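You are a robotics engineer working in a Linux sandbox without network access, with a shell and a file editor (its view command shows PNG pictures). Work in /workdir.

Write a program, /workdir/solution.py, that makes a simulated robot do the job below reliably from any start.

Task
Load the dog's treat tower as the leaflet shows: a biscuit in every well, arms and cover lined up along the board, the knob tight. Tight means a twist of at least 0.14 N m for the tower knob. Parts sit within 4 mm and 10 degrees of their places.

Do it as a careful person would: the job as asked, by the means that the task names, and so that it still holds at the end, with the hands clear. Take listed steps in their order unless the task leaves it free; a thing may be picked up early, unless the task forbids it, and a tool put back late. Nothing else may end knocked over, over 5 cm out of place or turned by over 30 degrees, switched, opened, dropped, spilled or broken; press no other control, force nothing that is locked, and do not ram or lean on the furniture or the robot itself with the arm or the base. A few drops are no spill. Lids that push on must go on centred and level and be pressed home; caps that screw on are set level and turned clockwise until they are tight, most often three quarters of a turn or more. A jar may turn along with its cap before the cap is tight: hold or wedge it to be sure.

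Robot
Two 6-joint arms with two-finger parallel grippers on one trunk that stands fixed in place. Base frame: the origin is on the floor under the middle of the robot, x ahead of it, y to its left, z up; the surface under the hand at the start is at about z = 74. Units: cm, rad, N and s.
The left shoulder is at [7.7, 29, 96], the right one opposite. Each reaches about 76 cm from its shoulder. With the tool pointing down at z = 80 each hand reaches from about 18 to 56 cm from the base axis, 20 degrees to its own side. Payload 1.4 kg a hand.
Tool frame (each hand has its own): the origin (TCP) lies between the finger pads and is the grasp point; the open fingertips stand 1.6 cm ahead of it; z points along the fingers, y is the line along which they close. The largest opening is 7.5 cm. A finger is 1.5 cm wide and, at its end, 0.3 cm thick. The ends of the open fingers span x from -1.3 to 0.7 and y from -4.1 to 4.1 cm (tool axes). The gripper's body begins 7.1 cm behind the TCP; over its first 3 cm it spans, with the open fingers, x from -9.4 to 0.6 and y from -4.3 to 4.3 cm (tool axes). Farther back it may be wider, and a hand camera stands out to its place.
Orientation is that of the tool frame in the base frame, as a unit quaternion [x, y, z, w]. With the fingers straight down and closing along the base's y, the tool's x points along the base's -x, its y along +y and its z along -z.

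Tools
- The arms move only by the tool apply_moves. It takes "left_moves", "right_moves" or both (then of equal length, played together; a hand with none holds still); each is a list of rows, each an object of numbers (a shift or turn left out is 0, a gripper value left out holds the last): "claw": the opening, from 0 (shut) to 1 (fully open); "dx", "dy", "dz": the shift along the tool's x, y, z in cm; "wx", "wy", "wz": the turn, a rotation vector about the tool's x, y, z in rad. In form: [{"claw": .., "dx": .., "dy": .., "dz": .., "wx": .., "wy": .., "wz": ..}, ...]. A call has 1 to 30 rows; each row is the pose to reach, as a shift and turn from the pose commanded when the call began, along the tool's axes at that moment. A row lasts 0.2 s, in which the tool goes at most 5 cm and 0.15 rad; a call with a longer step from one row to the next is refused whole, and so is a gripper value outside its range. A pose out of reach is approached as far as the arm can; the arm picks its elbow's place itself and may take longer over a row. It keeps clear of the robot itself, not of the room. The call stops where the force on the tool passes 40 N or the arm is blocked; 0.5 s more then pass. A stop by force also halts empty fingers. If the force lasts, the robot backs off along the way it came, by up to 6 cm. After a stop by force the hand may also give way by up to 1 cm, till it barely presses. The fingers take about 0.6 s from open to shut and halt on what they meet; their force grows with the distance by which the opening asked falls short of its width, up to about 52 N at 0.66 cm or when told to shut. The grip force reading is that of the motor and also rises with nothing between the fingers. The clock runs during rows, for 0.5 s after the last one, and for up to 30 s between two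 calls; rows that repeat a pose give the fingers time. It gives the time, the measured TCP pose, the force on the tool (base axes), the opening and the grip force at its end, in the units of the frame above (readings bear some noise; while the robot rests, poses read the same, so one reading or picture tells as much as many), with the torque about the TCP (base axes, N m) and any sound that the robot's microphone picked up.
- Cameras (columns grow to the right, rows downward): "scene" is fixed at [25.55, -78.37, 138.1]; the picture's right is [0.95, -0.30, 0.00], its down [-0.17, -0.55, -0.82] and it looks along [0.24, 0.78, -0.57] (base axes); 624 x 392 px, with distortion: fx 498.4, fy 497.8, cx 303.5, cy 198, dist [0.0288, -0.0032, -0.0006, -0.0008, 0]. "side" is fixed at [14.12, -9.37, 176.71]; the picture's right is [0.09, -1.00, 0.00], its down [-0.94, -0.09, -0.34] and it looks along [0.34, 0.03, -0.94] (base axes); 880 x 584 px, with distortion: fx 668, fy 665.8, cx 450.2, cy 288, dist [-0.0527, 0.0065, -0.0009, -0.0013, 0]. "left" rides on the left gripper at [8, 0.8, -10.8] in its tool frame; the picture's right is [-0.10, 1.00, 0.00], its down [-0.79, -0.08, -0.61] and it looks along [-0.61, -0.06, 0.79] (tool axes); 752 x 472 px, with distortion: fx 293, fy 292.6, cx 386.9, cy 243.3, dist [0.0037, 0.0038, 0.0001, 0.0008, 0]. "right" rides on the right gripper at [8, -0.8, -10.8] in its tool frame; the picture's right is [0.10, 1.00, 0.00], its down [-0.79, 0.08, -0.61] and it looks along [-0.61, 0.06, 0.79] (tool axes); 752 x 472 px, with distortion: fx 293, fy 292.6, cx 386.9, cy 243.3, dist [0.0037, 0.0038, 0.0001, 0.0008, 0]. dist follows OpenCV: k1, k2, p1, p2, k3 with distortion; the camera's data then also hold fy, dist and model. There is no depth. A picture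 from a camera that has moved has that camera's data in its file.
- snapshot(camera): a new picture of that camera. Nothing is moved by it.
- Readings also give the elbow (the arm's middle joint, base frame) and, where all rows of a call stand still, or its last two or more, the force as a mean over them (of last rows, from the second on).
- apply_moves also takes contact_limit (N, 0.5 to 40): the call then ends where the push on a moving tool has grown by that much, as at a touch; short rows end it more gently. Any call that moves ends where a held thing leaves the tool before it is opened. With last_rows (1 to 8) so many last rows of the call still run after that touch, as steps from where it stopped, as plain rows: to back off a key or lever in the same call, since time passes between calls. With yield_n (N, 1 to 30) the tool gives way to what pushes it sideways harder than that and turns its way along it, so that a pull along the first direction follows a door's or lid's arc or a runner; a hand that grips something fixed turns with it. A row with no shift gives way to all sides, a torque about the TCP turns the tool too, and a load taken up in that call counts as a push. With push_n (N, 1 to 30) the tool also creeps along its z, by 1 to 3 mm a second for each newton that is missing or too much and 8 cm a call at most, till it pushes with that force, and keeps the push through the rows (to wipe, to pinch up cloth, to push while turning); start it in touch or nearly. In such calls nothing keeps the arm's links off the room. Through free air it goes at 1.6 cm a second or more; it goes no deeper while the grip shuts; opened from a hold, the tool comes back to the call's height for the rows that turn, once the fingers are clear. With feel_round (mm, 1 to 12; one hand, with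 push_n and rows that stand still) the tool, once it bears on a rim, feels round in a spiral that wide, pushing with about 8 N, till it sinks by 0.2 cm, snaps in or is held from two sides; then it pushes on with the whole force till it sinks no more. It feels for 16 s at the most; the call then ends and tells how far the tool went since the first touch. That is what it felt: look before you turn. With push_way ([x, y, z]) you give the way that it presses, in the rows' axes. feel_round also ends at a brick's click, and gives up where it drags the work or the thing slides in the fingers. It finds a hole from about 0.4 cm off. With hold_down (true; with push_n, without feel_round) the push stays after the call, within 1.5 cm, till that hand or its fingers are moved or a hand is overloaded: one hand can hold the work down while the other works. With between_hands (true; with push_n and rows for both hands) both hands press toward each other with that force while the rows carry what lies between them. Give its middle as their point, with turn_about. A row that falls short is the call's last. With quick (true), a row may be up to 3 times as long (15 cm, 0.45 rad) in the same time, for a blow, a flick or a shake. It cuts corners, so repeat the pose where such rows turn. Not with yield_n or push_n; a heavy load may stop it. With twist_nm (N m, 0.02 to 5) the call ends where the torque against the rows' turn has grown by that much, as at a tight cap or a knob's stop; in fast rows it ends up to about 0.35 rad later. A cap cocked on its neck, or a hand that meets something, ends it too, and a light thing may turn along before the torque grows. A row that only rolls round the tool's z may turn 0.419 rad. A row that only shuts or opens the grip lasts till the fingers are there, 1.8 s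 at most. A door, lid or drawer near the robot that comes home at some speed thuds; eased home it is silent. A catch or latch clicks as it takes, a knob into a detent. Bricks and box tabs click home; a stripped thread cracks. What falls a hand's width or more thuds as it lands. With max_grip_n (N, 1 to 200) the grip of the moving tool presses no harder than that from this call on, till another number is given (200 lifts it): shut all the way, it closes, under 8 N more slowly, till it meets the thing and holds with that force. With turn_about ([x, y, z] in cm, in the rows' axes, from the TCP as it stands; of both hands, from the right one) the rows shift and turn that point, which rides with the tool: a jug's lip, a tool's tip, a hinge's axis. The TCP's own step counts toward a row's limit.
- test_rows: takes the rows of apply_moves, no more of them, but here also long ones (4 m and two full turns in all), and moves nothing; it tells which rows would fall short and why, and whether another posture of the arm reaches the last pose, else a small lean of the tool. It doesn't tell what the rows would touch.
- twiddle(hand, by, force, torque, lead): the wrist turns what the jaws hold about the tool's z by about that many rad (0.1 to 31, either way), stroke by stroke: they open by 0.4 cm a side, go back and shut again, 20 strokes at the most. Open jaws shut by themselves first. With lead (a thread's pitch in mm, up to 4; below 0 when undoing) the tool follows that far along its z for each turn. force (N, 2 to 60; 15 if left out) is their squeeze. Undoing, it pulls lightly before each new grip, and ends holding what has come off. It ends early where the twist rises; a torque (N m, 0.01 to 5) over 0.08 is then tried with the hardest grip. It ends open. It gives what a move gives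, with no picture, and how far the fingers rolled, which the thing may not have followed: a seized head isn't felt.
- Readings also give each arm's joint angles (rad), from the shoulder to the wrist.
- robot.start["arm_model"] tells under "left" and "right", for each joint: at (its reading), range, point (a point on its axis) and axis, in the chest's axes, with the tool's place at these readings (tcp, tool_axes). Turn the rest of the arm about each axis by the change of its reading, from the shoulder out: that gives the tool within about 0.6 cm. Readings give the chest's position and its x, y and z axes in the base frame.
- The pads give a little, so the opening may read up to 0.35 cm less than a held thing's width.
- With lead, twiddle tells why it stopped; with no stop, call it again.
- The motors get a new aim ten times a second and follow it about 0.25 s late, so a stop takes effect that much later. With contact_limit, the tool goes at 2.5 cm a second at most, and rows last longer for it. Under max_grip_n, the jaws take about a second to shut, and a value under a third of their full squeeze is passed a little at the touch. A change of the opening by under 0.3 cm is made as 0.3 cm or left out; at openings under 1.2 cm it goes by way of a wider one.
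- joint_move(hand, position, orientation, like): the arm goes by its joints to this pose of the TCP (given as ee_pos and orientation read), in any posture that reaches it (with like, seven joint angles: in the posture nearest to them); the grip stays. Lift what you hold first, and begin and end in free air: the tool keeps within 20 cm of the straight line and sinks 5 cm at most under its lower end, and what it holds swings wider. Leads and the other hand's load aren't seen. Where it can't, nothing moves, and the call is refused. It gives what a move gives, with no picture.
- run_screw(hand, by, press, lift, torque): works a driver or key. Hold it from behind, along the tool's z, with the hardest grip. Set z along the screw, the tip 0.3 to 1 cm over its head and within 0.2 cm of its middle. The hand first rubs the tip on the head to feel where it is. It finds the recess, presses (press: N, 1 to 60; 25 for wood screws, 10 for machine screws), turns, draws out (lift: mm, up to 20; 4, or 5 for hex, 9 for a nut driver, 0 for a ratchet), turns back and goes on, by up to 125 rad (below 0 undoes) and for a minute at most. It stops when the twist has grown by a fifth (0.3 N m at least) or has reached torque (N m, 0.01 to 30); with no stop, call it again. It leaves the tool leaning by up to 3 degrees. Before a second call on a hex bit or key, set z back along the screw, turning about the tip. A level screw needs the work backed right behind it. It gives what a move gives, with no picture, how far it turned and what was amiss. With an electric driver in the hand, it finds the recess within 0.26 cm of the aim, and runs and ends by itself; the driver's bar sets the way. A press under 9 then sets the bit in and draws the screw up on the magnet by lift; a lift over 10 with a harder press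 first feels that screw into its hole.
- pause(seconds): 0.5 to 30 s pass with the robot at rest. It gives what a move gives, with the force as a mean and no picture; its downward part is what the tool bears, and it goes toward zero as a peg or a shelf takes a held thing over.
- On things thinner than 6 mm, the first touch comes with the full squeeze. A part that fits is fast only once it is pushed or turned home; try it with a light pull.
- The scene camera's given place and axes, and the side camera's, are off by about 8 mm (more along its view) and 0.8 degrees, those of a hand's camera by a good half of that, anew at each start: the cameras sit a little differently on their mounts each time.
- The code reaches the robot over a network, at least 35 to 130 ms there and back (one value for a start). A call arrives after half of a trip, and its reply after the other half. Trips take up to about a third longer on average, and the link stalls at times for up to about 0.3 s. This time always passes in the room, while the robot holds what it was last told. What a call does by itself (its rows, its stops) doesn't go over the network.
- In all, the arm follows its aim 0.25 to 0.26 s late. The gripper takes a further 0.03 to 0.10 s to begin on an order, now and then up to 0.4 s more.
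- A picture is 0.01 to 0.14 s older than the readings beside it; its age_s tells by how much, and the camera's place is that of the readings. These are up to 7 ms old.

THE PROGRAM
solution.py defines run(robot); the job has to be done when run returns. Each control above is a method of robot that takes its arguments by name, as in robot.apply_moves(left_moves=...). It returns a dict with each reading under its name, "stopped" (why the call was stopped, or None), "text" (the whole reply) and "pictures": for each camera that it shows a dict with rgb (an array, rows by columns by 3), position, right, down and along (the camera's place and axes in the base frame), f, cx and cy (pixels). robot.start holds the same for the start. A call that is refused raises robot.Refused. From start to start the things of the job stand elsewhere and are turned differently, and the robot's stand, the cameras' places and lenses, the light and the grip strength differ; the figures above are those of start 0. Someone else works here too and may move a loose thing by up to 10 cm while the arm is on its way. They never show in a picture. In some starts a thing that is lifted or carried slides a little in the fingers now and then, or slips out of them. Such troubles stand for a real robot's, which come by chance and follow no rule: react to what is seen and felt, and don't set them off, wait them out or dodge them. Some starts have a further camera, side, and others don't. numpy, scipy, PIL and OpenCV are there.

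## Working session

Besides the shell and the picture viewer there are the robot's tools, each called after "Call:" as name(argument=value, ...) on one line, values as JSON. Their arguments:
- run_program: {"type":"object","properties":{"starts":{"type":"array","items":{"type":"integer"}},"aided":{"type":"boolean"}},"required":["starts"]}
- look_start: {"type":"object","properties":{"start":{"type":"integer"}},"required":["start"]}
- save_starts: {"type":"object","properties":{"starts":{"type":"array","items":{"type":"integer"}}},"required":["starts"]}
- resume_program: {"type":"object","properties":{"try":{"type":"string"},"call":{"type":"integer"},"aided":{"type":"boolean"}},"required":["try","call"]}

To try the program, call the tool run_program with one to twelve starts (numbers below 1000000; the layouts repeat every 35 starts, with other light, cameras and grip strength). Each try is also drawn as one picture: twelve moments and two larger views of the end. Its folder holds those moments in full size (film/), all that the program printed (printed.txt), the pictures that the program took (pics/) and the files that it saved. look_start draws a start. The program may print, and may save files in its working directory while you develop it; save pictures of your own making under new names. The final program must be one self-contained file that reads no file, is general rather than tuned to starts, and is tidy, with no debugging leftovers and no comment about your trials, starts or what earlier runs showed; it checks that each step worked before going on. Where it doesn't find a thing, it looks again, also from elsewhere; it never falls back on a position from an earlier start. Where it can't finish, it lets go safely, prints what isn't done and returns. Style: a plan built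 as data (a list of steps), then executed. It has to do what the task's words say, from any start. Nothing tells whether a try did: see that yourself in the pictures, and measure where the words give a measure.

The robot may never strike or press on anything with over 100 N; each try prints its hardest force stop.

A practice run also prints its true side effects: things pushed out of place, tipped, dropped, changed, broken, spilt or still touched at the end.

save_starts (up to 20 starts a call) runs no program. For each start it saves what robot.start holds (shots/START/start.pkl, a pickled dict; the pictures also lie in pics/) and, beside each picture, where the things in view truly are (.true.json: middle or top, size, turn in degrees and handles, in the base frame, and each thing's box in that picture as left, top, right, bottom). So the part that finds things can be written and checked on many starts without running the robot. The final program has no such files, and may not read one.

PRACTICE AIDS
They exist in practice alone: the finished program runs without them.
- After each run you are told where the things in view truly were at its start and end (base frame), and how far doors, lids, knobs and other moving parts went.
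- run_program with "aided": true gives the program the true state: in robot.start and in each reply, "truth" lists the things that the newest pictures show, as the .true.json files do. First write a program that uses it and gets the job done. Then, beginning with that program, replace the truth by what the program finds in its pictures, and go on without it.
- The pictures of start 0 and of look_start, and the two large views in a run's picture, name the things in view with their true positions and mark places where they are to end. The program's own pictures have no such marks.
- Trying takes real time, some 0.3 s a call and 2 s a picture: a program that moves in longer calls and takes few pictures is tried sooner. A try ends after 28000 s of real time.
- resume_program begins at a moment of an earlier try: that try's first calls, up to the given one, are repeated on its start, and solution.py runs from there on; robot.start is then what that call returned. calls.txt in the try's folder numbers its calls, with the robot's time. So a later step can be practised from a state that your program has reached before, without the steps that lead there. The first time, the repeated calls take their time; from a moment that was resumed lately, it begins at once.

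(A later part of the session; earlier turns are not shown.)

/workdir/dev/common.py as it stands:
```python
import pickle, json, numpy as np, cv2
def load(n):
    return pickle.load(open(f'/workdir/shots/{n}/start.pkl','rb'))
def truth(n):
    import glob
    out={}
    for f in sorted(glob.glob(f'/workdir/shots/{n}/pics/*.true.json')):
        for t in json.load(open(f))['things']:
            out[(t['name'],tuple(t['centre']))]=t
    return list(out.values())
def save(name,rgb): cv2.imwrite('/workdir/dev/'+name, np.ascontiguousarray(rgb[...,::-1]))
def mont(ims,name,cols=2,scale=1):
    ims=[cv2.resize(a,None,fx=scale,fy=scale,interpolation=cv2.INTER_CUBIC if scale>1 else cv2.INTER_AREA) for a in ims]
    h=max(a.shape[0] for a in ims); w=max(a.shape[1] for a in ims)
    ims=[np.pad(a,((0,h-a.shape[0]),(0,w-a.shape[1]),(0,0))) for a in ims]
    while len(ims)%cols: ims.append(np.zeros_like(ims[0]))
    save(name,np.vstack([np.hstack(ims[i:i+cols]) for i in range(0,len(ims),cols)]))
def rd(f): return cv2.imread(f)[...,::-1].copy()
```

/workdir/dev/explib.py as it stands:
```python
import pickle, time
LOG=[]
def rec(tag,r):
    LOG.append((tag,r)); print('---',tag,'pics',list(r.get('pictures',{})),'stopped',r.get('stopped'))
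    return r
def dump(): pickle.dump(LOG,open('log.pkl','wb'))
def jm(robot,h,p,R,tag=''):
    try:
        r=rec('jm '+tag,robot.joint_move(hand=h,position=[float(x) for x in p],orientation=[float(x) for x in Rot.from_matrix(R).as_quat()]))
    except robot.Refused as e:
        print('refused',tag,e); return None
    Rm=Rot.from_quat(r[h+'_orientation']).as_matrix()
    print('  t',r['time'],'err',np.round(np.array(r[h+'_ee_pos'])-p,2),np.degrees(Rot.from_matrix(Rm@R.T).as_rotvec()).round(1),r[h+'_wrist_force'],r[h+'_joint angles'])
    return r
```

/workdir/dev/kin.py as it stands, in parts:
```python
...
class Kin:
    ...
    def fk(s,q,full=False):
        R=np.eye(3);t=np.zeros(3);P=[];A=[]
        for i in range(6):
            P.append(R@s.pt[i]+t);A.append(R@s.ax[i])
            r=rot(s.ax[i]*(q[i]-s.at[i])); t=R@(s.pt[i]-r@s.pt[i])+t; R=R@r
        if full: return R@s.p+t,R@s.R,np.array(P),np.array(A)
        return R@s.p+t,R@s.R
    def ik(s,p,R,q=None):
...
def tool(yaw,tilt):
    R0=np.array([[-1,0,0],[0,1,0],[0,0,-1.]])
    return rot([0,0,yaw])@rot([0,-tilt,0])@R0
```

View /workdir/dev/a.png

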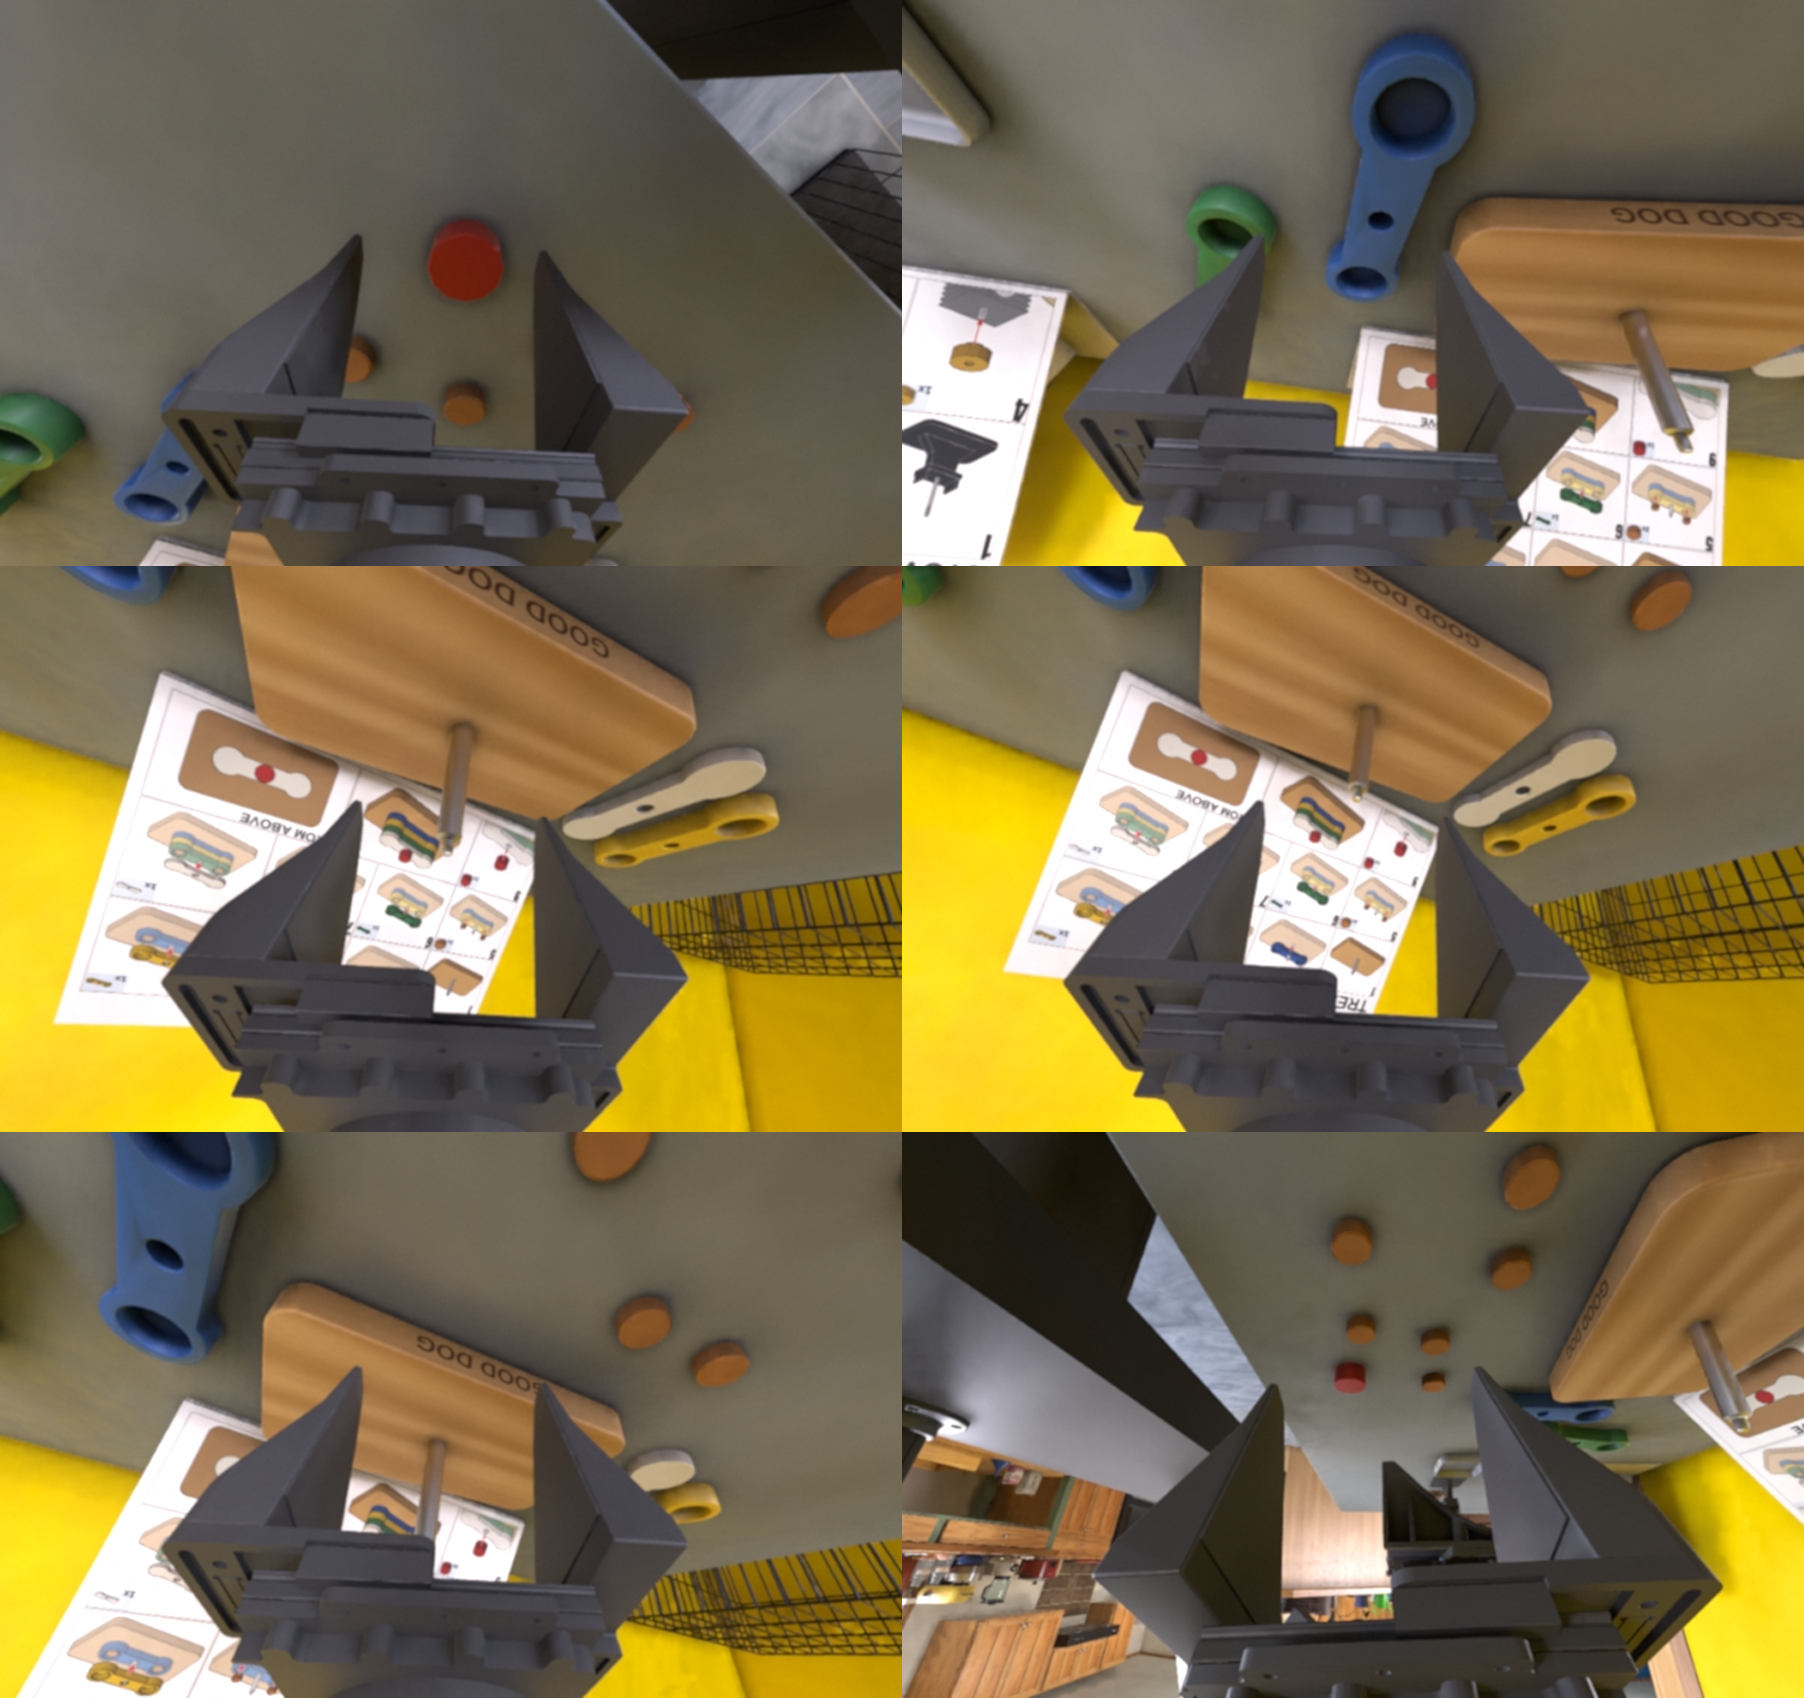

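```bash
cd /workdir/dev; cat > e1.py <<'E'
def run(robot):
    D=np.radians
    def view(h,tag,p,R):
        if jm(robot,h,p,R,tag) is None: return
        r=rec('pause',robot.pause(seconds=1.0))
        Rm=Rot.from_quat(r[h+'_orientation']).as_matrix()
        print('  t',r['time'],'err',np.round(np.array(r[h+'_ee_pos'])-p,2),np.degrees(Rot.from_matrix(Rm@R.T).as_rotvec()).round(1),r[h+'_wrist_force'])
        rec('snap '+tag,robot.snapshot(camera=h))
    jm(robot,'left',[30,35,100],tool(0,0))
    view('right','knob',[31,-13.3,77],tool(D(30),0))
    view('right','knob2',[37,-10,80],tool(D(30),0))
    view('right','bisc',[42,-15,78],tool(D(30),D(0)))
    view('right','up',[50,-20,88],tool(D(0),D(10)))
    view('right','blue1',[55,-21,81],tool(D(0),D(10)))
    view('right','blue2',[60,-21.5,80],tool(D(0),D(20)))
    view('right','blue3',[57,-21,79],tool(D(0),D(35)))
    view('right','blue4',[64,-22,81],tool(D(0),D(35)))
    view('right','up',[58,-18,92],tool(D(20),D(35)))
    view('right','post',[60,-2,91],tool(D(28),D(45)))
    view('right','post',[63,-1,92],tool(D(28),D(55)))
    view('right','post',[61,-7,88],tool(D(20),D(50)))
    view('right','post',[61,-7,84],tool(D(20),D(50)))
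    view('right','post',[55,-10,98],tool(D(28),D(35)))
    jm(robot,'right',[30,-35,100],tool(0,0))
    view('left','cover',[55,21,88],tool(D(0),D(20)))
    view('left','cover',[62,21,80],tool(D(0),D(30)))
    view('left','cover',[60,21,78],tool(D(0),D(40)))
    view('left','yellow',[65,29,81],tool(D(0),D(30)))
    view('left','up',[55,21,95],tool(D(-20),D(30)))
    view('left','post',[60,1,92],tool(D(-28),D(50)))
    dump()
E
cat kin.py explib.py e1.py > ../solution.py
```

```text
(no output)
```

Call:
run_program(starts=[0], aided=true)

```text
start 0: the program ran to its end; ended at 60 s after 62 calls; force stops 0; side effects: none; picture: runs/005_start0/film.png
truly, at the start (base frame, cm): treat tower board middle [62.0, -0.9, 80.4], turned -79.0 degrees; blue swivel arm middle [57.8, -21.2, 75.2], turned -3.0 degrees; dog biscuit middle [32.5, 5.8, 74.7], turned -61.0 degrees; dog biscuit middle [43.8, 10.2, 74.7], turned 168.0 degrees; yellow swivel arm middle [62.5, 29.1, 75.2], turned 2.0 degrees; dog biscuit middle [32.8, -4.4, 74.7], turned 62.0 degrees; dog biscuit middle [45.0, 3.1, 74.7], turned 107.0 degrees; green swivel arm middle [68.6, -33.4, 75.2], turned 166.0 degrees; dog biscuit middle [41.6, -15.1, 74.7], turned 24.0 degrees; dog biscuit middle [40.5, -6.5, 74.7], turned 153.0 degrees; white swivel cover middle [60.9, 20.9, 74.7], turned 1.0 degrees; tower knob middle [31.0, -13.3, 75.2], turned -70.0 degrees
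truly, at the end (base frame, cm): treat tower board middle [62.0, -0.9, 80.4], turned -79.0 degrees; blue swivel arm middle [57.8, -21.2, 75.2], turned -3.0 degrees; dog biscuit middle [32.5, 5.8, 74.7], turned -61.0 degrees; dog biscuit middle [43.8, 10.2, 74.7], turned 168.0 degrees; yellow swivel arm middle [62.5, 29.1, 75.2], turned 2.0 degrees; dog biscuit middle [32.8, -4.4, 74.7], turned 62.0 degrees; dog biscuit middle [45.0, 3.1, 74.7], turned 107.0 degrees; green swivel arm middle [68.6, -33.4, 75.2], turned 166.0 degrees; dog biscuit middle [41.6, -15.1, 74.7], turned 24.0 degrees; dog biscuit middle [40.5, -6.5, 74.7], turned 153.0 degrees; white swivel cover middle [60.9, 20.9, 74.7], turned 1.0 degrees; tower knob middle [31.0, -13.3, 75.2], turned -70.0 degrees; treat tower leaflet middle [84.5, 0.9, 87.3], turned -89.0 degrees; scrap tray middle [53.0, -52.2, 75.1], turned -90.0 degrees; thumb nut middle [53.5, -70.0, 86.0], turned -90.0 degrees
.7, 1.2, 0.0]
--- snap post pics ['right'] stopped None
--- jm post pics [] stopped None
  t 36.1 err [-0.08  0.14  1.49] [-0.1  0.   1.1] [-0.2, 1.0, 1.3] [0.405, 0.799, 0.0, 1.422, 0.047, 1.599, 0.023]
--- pause pics [] stopped None
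  t 37.8 err [0.31 0.28 1.81] [ 0.5 -1.1  1.2] [0.0, 0.8, 2.0]
--- snap post pics ['right'] stopped None
--- jm post pics [] stopped None
  t 39.0 err [1.93 0.71 1.17] [ 2.1 -5.3 -1.4] [-0.8, -0.7, 1.7] [0.377, 0.637, 0.0, 1.054, 0.745, 1.524, -0.072]
--- pause pics [] stopped None
  t 40.6 err [0.26 0.14 0.42] [ 0.4 -1.1 -0.9] [-0.8, -0.2, -0.1]
--- snap post pics ['right'] stopped None
--- jm  pics [] stopped None
  t 42.0 err [ 1.05 -0.13  0.55] [-0.5 -3.1 -1.1] [0.1, -0.6, 0.0] [-0.176, 0.056, 0.0, 1.66, 1.372, 1.571, -0.155]
--- jm cover pics [] stopped None
  t 43.3 err [-1.65 -0.41 -0.51] [-0.1  3.  -2.9] [-5.1, 1.3, -0.7] [0.197, 0.773, 0.0, 1.161, 0.913, 1.613, 0.141]
--- pause pics [] stopped None
  t 45.0 err [-0.91 -0.28 -0.12] [ 0.1  1.4 -1.5] [-3.1, 0.4, -0.2]
--- snap cover pics ['left'] stopped None
--- jm cover pics [] stopped None
  t 46.1 err [-2.04 -0.26 -0.8 ] [ 0.   4.5 -0.5] [-3.7, -0.1, -1.2] [0.18, 1.007, 0.0, 1.098, 0.597, 1.644, 0.157]
--- pause pics [] stopped None
  t 47.7 err [-1.06 -0.41 -0.52] [-0.4  2.1 -0.5] [-2.5, 0.5, -0.3]
--- snap cover pics ['left'] stopped None
--- jm cover pics [] stopped None
  t 49.0 err [-1.26  0.03 -1.47] [-0.6  4.4  0. ] [1.2, 0.7, 1.3] [0.187, 0.88, 0.0, 1.527, 0.122, 1.67, 0.159]
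--- pause pics [] stopped None
  t 50.6 err [-0.23  0.01 -0.98] [-0.6  1.6  0.4] [3.6, -1.7, -0.7]
--- snap cover pics ['left'] stopped None
--- jm yellow pics [] stopped None
  t 52.1 err [0.98 0.76 1.2 ] [ 0.4 -3.2  2.4] [-5.9, 0.0, -1.0] [0.01, 1.094, 0.0, 0.852, 0.614, 1.604, 0.038]
--- pause pics [] stopped None
  t 53.7 err [0.12 0.57 0.92] [ 0.2 -1.1  1.5] [-6.5, -0.2, -0.7]
--- snap yellow pics ['left'] stopped None
--- jm up pics [] stopped None
  t 55.0 err [ 1.76 -0.57  3.05] [-1.3 -5.8  1.4] [2.1, -0.5, 3.5] [0.173, 0.56, 0.0, 1.182, 0.777, 1.492, -0.129]
--- pause pics [] stopped None
  t 56.7 err [ 0.52 -0.33  1.45] [-0.3 -2.6  0.7] [0.4, -0.9, 1.7]
--- snap up pics ['left'] stopped None
--- jm post pics [] stopped None
  t 57.9 err [-2.79 -0.83 -1.64] [ 2.6  4.4 -4. ] [-5.5, -1.3, -0.5] [0.522, 0.78, 0.0, 1.201, 0.377, 1.546, -0.026]
--- pause pics [] stopped None
  t 59.5 err [-0.88  0.26 -0.72] [ 1.   1.6 -1.1] [-3.3, 2.2, -0.9]
--- snap post pics ['left'] stopped None
```

```bash
cd /workdir/dev; python3 -c "
from common import *
L=pickle.load(open('/workdir/runs/005_start0/log.pkl','rb'))
P=[(t,list(r['pictures'].values())[0]['rgb']) for t,r in L if t.startswith('snap')]
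print([t for t,_ in P])
mont([P[i][1][::-1,::-1] for i in (0,2,5,6,7,9,10,11,12,15,17,19)],'a.png',3,0.85)
"
```

```text
['snap knob', 'snap knob2', 'snap bisc', 'snap up', 'snap blue1', 'snap blue2', 'snap blue3', 'snap blue4', 'snap up', 'snap post', 'snap post', 'snap post', 'snap post', 'snap post', 'snap cover', 'snap cover', 'snap cover', 'snap yellow', 'snap up', 'snap post']
```

View /workdir/dev/a.png

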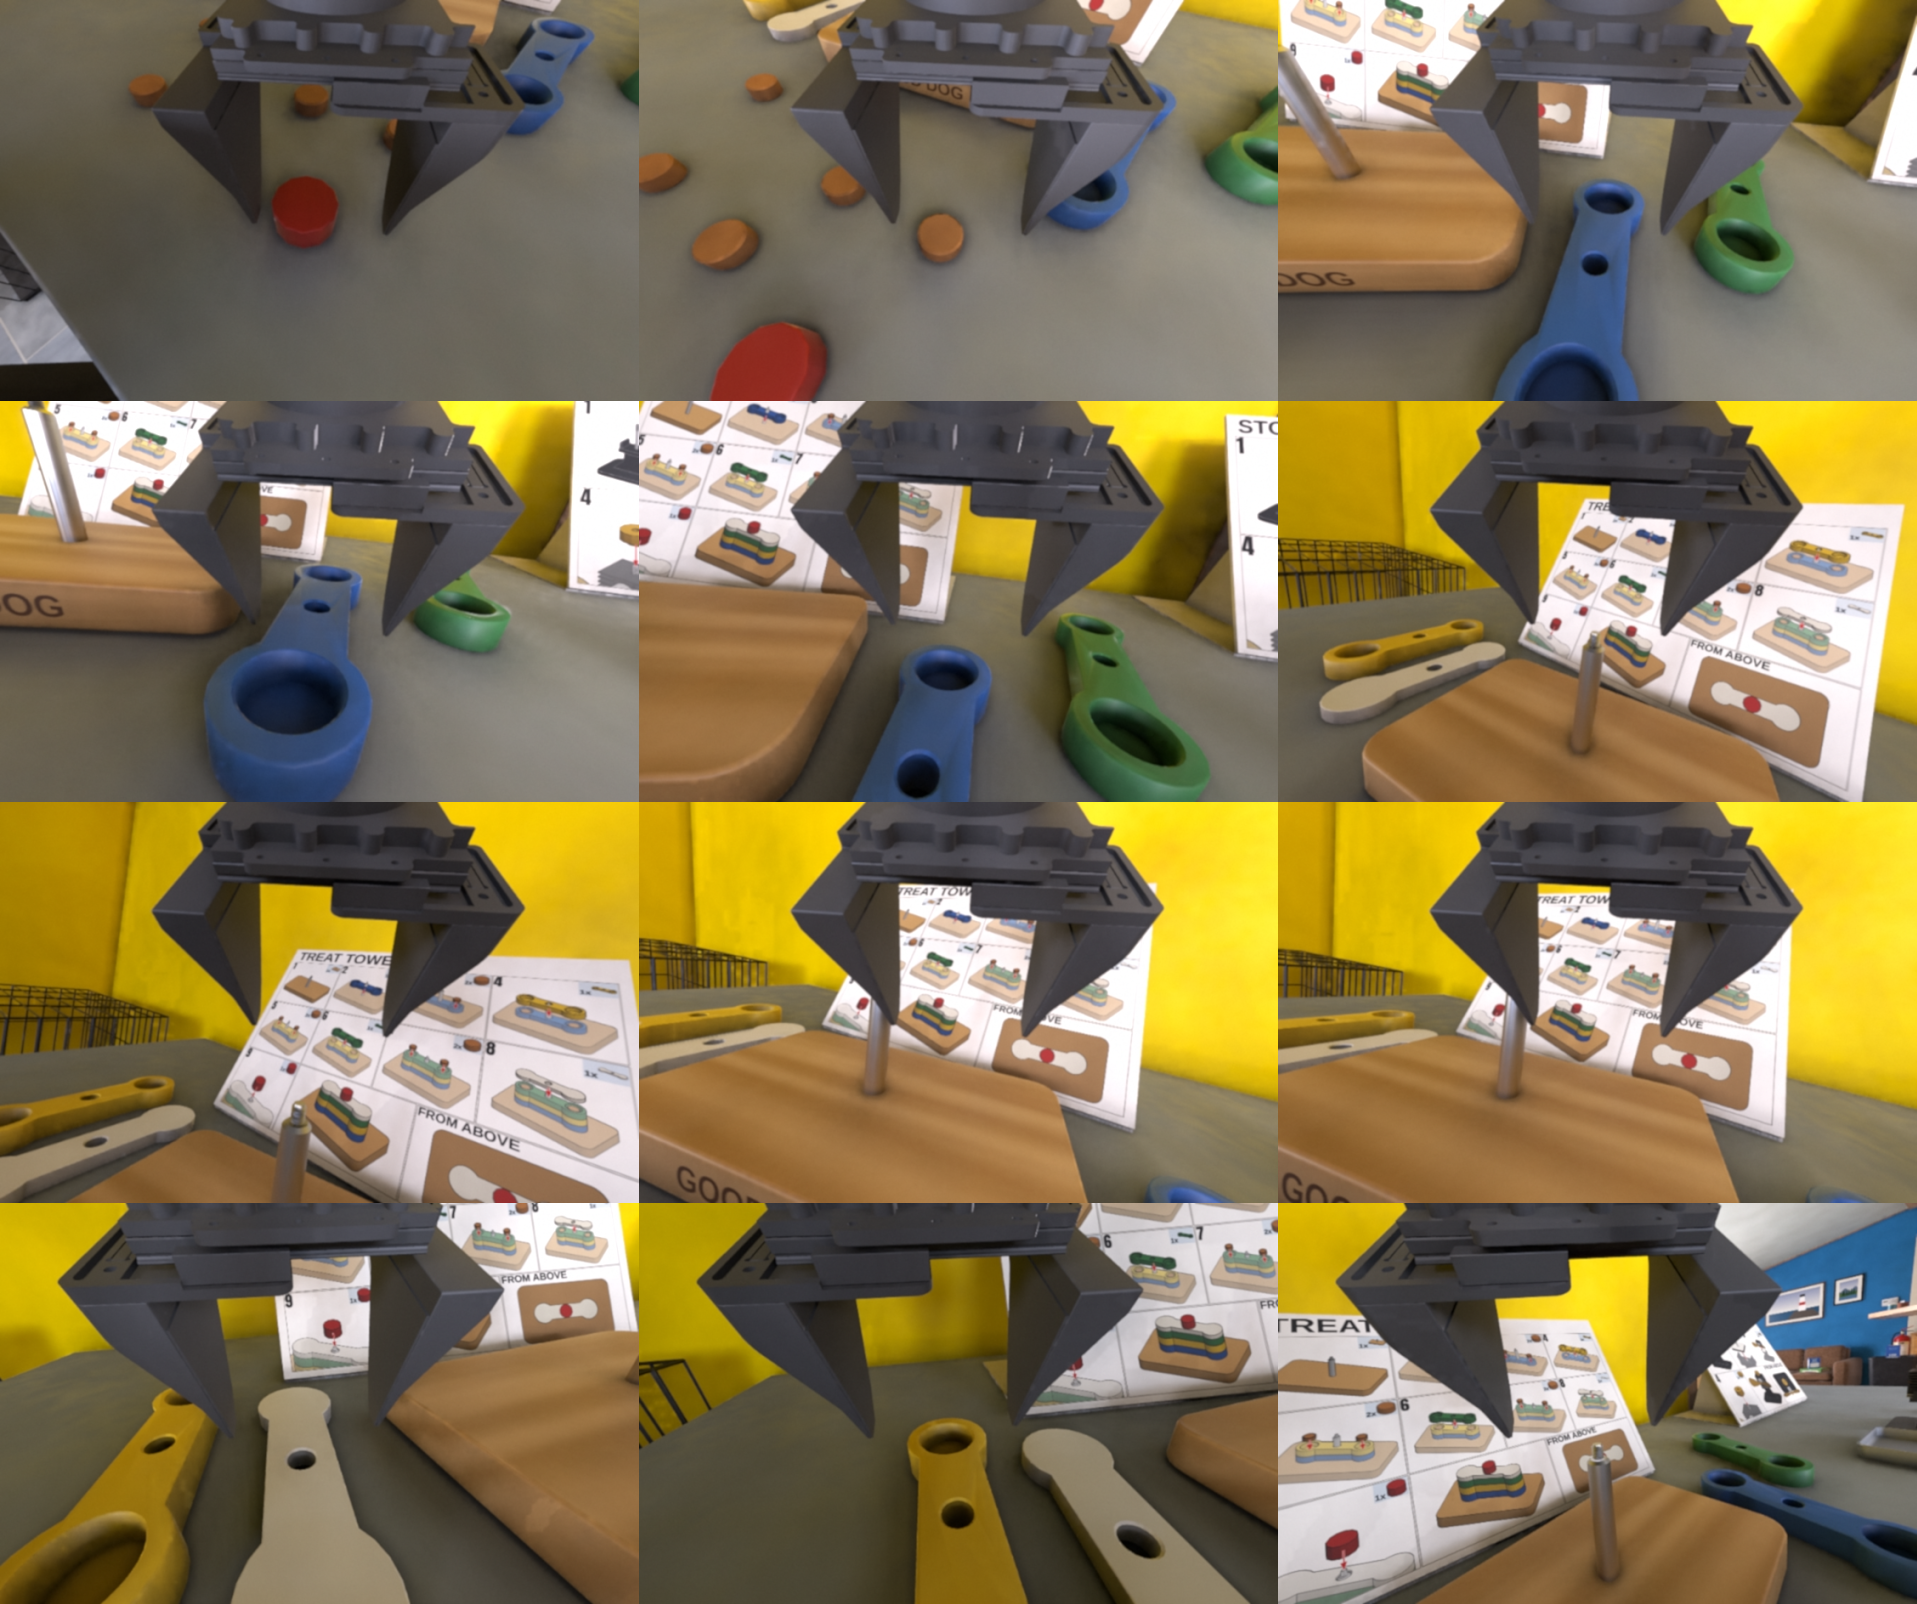

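```bash
cd /workdir/dev; grep -v "^--- pause" ../runs/005_start0/printed.txt | grep -v snap | cut -c1-170 | head -48; python3 -c "
from common import *
L=pickle.load(open('/workdir/runs/005_start0/log.pkl','rb'))
P=[list(r['pictures'].values())[0]['rgb'][::-1,::-1] for t,r in L if t.startswith('snap')]
mont([P[10][335:425,300:390],P[19][270:360,330:420],P[7][380:470,280:370],P[0][200:300,310:410],P[2][235:315,315:395],P[15][260:350,310:400]],'a.png',3,6)
"
```

```text
--- jm  pics [] stopped None
  t 1.3 err [ 0.89  0.06 -0.09] [ 0.8 -0.9  2.9] [2.4, 0.7, 1.8] [-0.171, 0.08, 0.0, 1.662, 1.379, 1.583, -0.124]
--- jm knob pics [] stopped None
  t 2.4 err [-1.88 -0.8   0.28] [-2.2  4.6 -3.3] [1.8, 0.6, -0.5] [0.576, 0.571, 0.0, 2.0, 0.658, 1.557, 0.11]
  t 4.1 err [-0.39 -0.03 -0.13] [ 0.1  1.3 -0.9] [1.0, 0.6, -0.5]
--- jm knob2 pics [] stopped None
  t 5.3 err [0.8  0.95 0.54] [ 2.7 -2.7 -0.8] [-1.7, -1.2, 0.7] [0.569, 0.679, 0.0, 1.616, 0.782, 1.557, 0.059]
  t 6.9 err [-0.04  0.41  0.46] [ 1.3 -0.6 -0.8] [-2.1, -1.7, 0.6]
--- jm bisc pics [] stopped None
  t 8.0 err [-0.23 -0.08  0.28] [ 0.6 -0.3 -2.5] [-2.2, -3.7, 0.8] [0.401, 0.794, 0.0, 1.518, 0.82, 1.564, -0.08]
  t 9.7 err [ 0.02 -0.13  0.38] [ 0.6 -0.5 -1.3] [-3.6, -2.0, 0.3]
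--- jm up pics [] stopped None
  t 10.9 err [ 0.87 -0.38 -1.13] [ 0.3 -1.1  2.2] [0.7, -2.1, -0.1] [0.206, 0.782, 0.0, 1.166, 1.004, 1.6, 0.166]
  t 12.5 err [-0.12 -0.21 -1.11] [-0.1  1.1  0.7] [0.3, -0.6, -1.2]
--- jm blue1 pics [] stopped None
  t 13.7 err [-0.96  0.15 -0.49] [-0.2  1.7 -0.5] [-5.2, -1.2, -1.8] [0.182, 1.051, 0.0, 0.927, 1.023, 1.6, 0.188]
  t 15.3 err [-0.34  0.22  0.02] [ 0.   0.5 -0.5] [-3.9, -1.0, -0.4]
--- jm blue2 pics [] stopped None
  t 16.3 err [-1.15  0.54  0.78] [ 0.8  1.9 -0.1] [-6.2, -1.2, -0.5] [0.168, 1.082, 0.0, 0.864, 0.881, 1.609, 0.168]
  t 18.0 err [-0.73  0.46  0.66] [ 0.8  1.  -0.1] [-6.9, 0.0, 0.0]
--- jm blue3 pics [] stopped None
  t 19.4 err [-1.07 -0.17 -1.35] [0.2 4.  0.1] [2.9, 1.0, -1.3] [0.192, 0.806, 0.0, 1.581, 0.22, 1.665, 0.166]
  t 21.1 err [-0.36 -0.09 -1.14] [0.5 2.  0. ] [4.7, 0.6, -1.0]
--- jm blue4 pics [] stopped None
  t 22.4 err [0.96 0.26 1.69] [ 0.9 -3.6 -0.9] [-4.9, 0.1, 0.3] [0.155, 0.969, 0.0, 1.114, 0.391, 1.665, 0.143]
  t 24.0 err [0.09 0.11 0.86] [ 0.4 -1.3 -0.9] [-5.0, -0.8, -0.7]
--- jm up pics [] stopped None
  t 25.2 err [ 1.62 -0.01  1.57] [ 1.1 -3.8 -2.9] [0.7, 0.8, 3.4] [0.209, 0.66, 0.0, 1.223, 0.581, 1.518, -0.072]
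  t 26.8 err [0.87 0.   1.23] [ 0.4 -2.2 -1.3] [1.4, -0.1, 1.5]
--- jm post pics [] stopped None
  t 28.0 err [-2.03  0.99 -0.63] [-1.3  2.3  3.4] [-6.7, 0.1, -1.8] [0.503, 0.831, 0.0, 1.089, 0.483, 1.539, -0.033]
  t 29.6 err [-0.83 -0.14 -0.1 ] [-0.7  1.1  1.2] [-3.8, -2.3, -0.4]
--- jm post pics [] stopped None
  t 30.7 err [-0.69  0.25  0.94] [-0.7  0.6  0.9] [0.9, 0.6, 1.5] [0.475, 0.834, 0.0, 1.101, 0.262, 1.55, -0.023]
  t 32.3 err [-0.17  0.44  1.46] [ 0.1 -0.9  0.9] [0.2, 0.7, 1.0]
--- jm post pics [] stopped None
  t 33.5 err [-1.07 -0.23 -3.5 ] [-2.2  4.7  1.7] [6.6, 1.8, -2.6] [0.405, 0.82, 0.0, 1.368, 0.171, 1.593, 0.016]
  t 35.1 err [-0.24  0.03 -1.47] [-0.8  1.8  1.2] [3.7, 1.2, 0.0]
--- jm post pics [] stopped None
  t 36.1 err [-0.08  0.14  1.49] [-0.1  0.   1.1] [-0.2, 1.0, 1.3] [0.405, 0.799, 0.0, 1.422, 0.047, 1.599, 0.023]
  t 37.8 err [0.31 0.28 1.81] [ 0.5 -1.1  1.2] [0.0, 0.8, 2.0]
--- jm post pics [] stopped None
  t 39.0 err [1.93 0.71 1.17] [ 2.1 -5.3 -1.4] [-0.8, -0.7, 1.7] [0.377, 0.637, 0.0, 1.054, 0.745, 1.524, -0.072]
  t 40.6 err [0.26 0.14 0.42] [ 0.4 -1.1 -0.9] [-0.8, -0.2, -0.1]
--- jm  pics [] stopped None
  t 42.0 err [ 1.05 -0.13  0.55] [-0.5 -3.1 -1.1] [0.1, -0.6, 0.0] [-0.176, 0.056, 0.0, 1.66, 1.372, 1.571, -0.155]
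--- jm cover pics [] stopped None
  t 43.3 err [-1.65 -0.41 -0.51] [-0.1  3.  -2.9] [-5.1, 1.3, -0.7] [0.197, 0.773, 0.0, 1.161, 0.913, 1.613, 0.141]
```

View /workdir/dev/a.png

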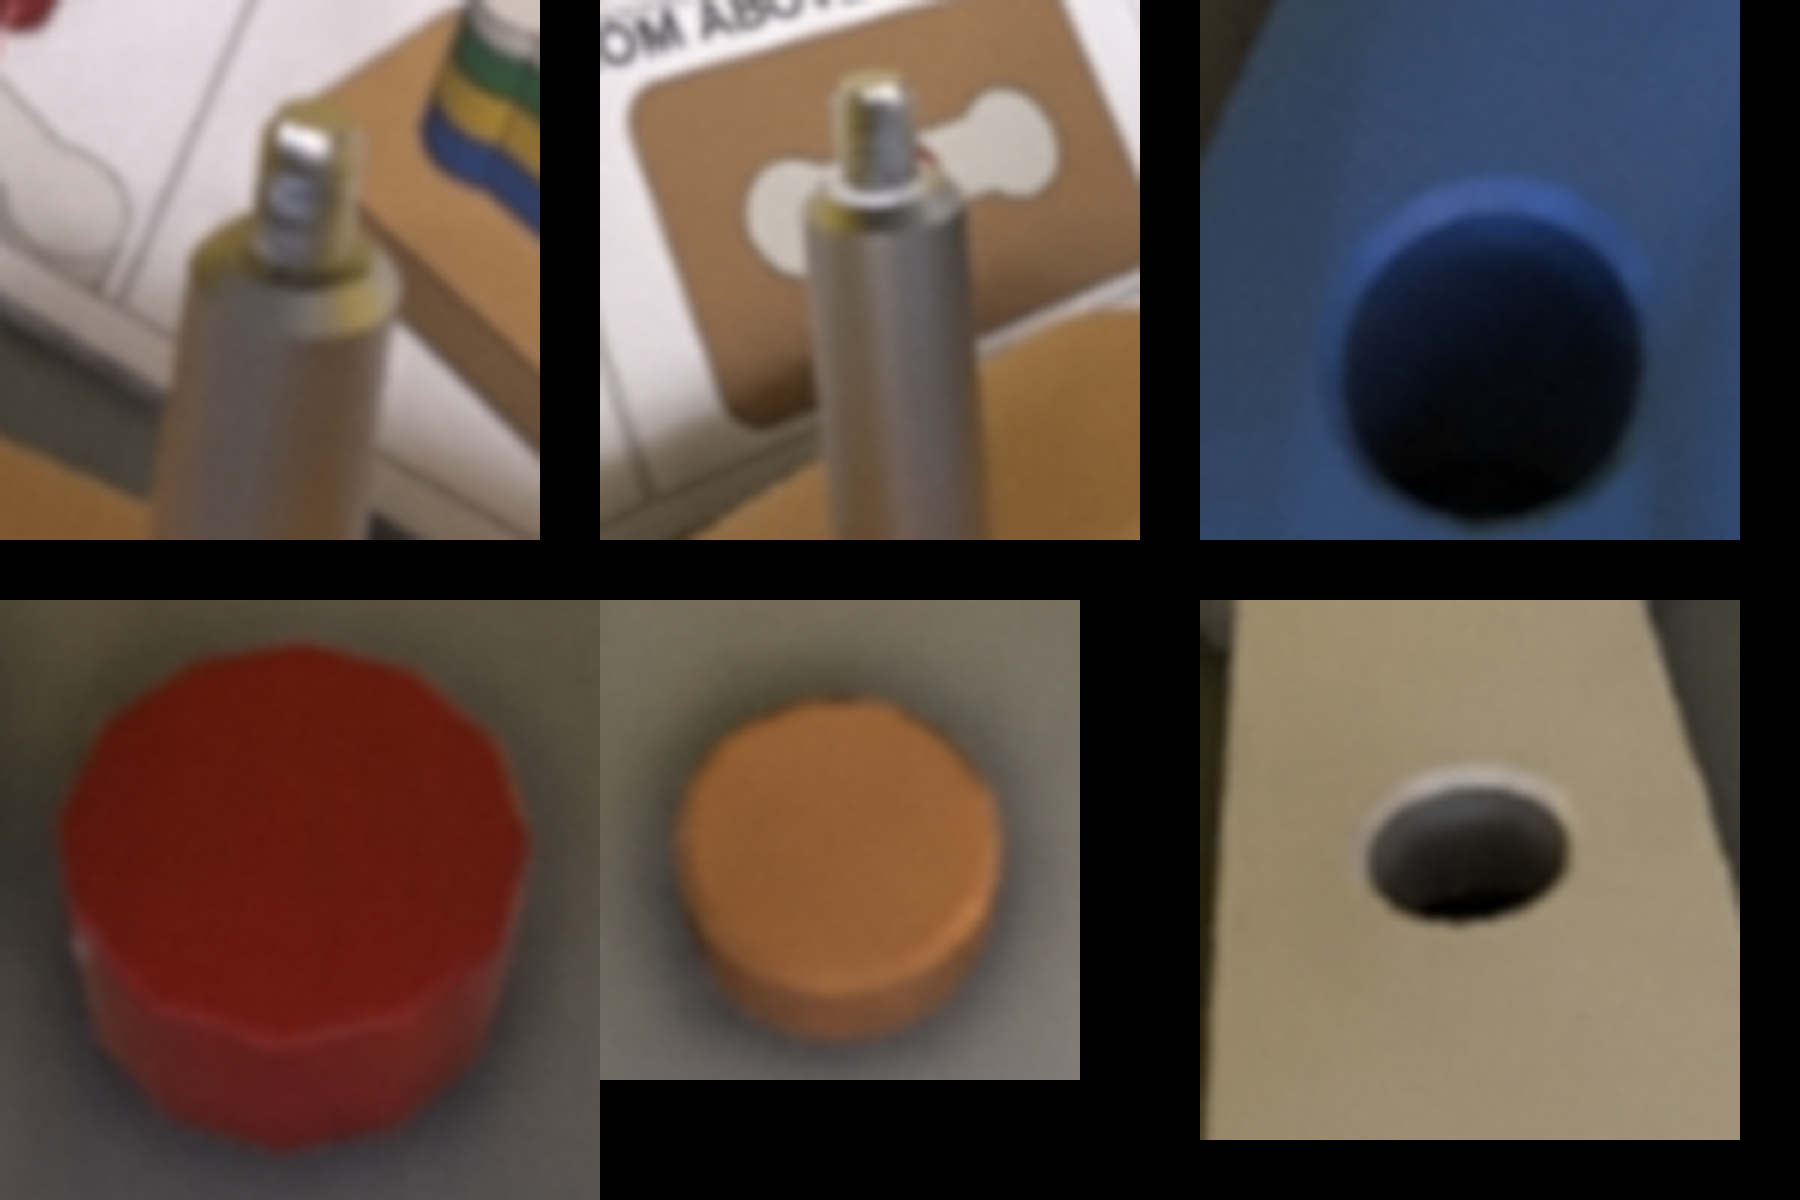

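```bash
cd /workdir/dev; cat > e1.py <<'E'
def run(robot):
    D=np.radians
    h='right'; K=Kin(robot.start,h)
    jm(robot,'left',[30,35,100],tool(0,0))
    out=[]
    rng=np.random.default_rng(0)
    for p,R in (([55,-18,95],tool(D(20),D(35))),([38,-15,88],tool(D(20),D(0)))):
        p=np.array(p,float)
        jm(robot,h,p,R)
        q0,_=K.ik(p,R)
        cur=[p,R,q0.copy()]
        def goq(q,n=3,hold=8,tag=''):
            rows=[]
            for i in range(1,n+1):
                a,b=K.fk(cur[2]+(q-cur[2])*i/n)
                d=cur[1].T@(a-cur[0]); w=Rot.from_matrix(cur[1].T@b).as_rotvec()
                rows.append(dict(zip(('dx','dy','dz','wx','wy','wz'),map(float,np.r_[d,w]))))
            rows+=[rows[-1]]*hold
            r=robot.apply_moves(right_moves=rows)
            cur[:]=[a,b,q.copy()]
            qm=np.array(r[h+'_joint angles'])[K.idx]
            out.append((tag,q.copy(),qm,r[h+'_ee_pos'],r[h+'_orientation'],r['time'],r[h+'_wrist_force'],r[h+'_wrist_torque']))
            print(tag,np.round(q-q0,3),np.round(qm-q,3),r['stopped'])
        for s in [0.06,0.06,0.06,0.04,0.02,0.0,-0.01,-0.02,-0.03,-0.04,-0.05,-0.06,-0.06,-0.04,-0.02,0,0.005,0.01,0.015,0.02,0.025,0.03]:
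            goq(q0+s*np.array([1,1,1,1,1,1]),hold=4,tag='all')
        for j in range(6):
            for s in (0.07,-0.07,0):
                goq(q0+s*np.eye(6)[j],tag='j%d'%j)
    pickle.dump(out,open('fric.pkl','wb'))
E
cat kin.py explib.py e1.py > ../solution.py
```

```text
(no output)
```

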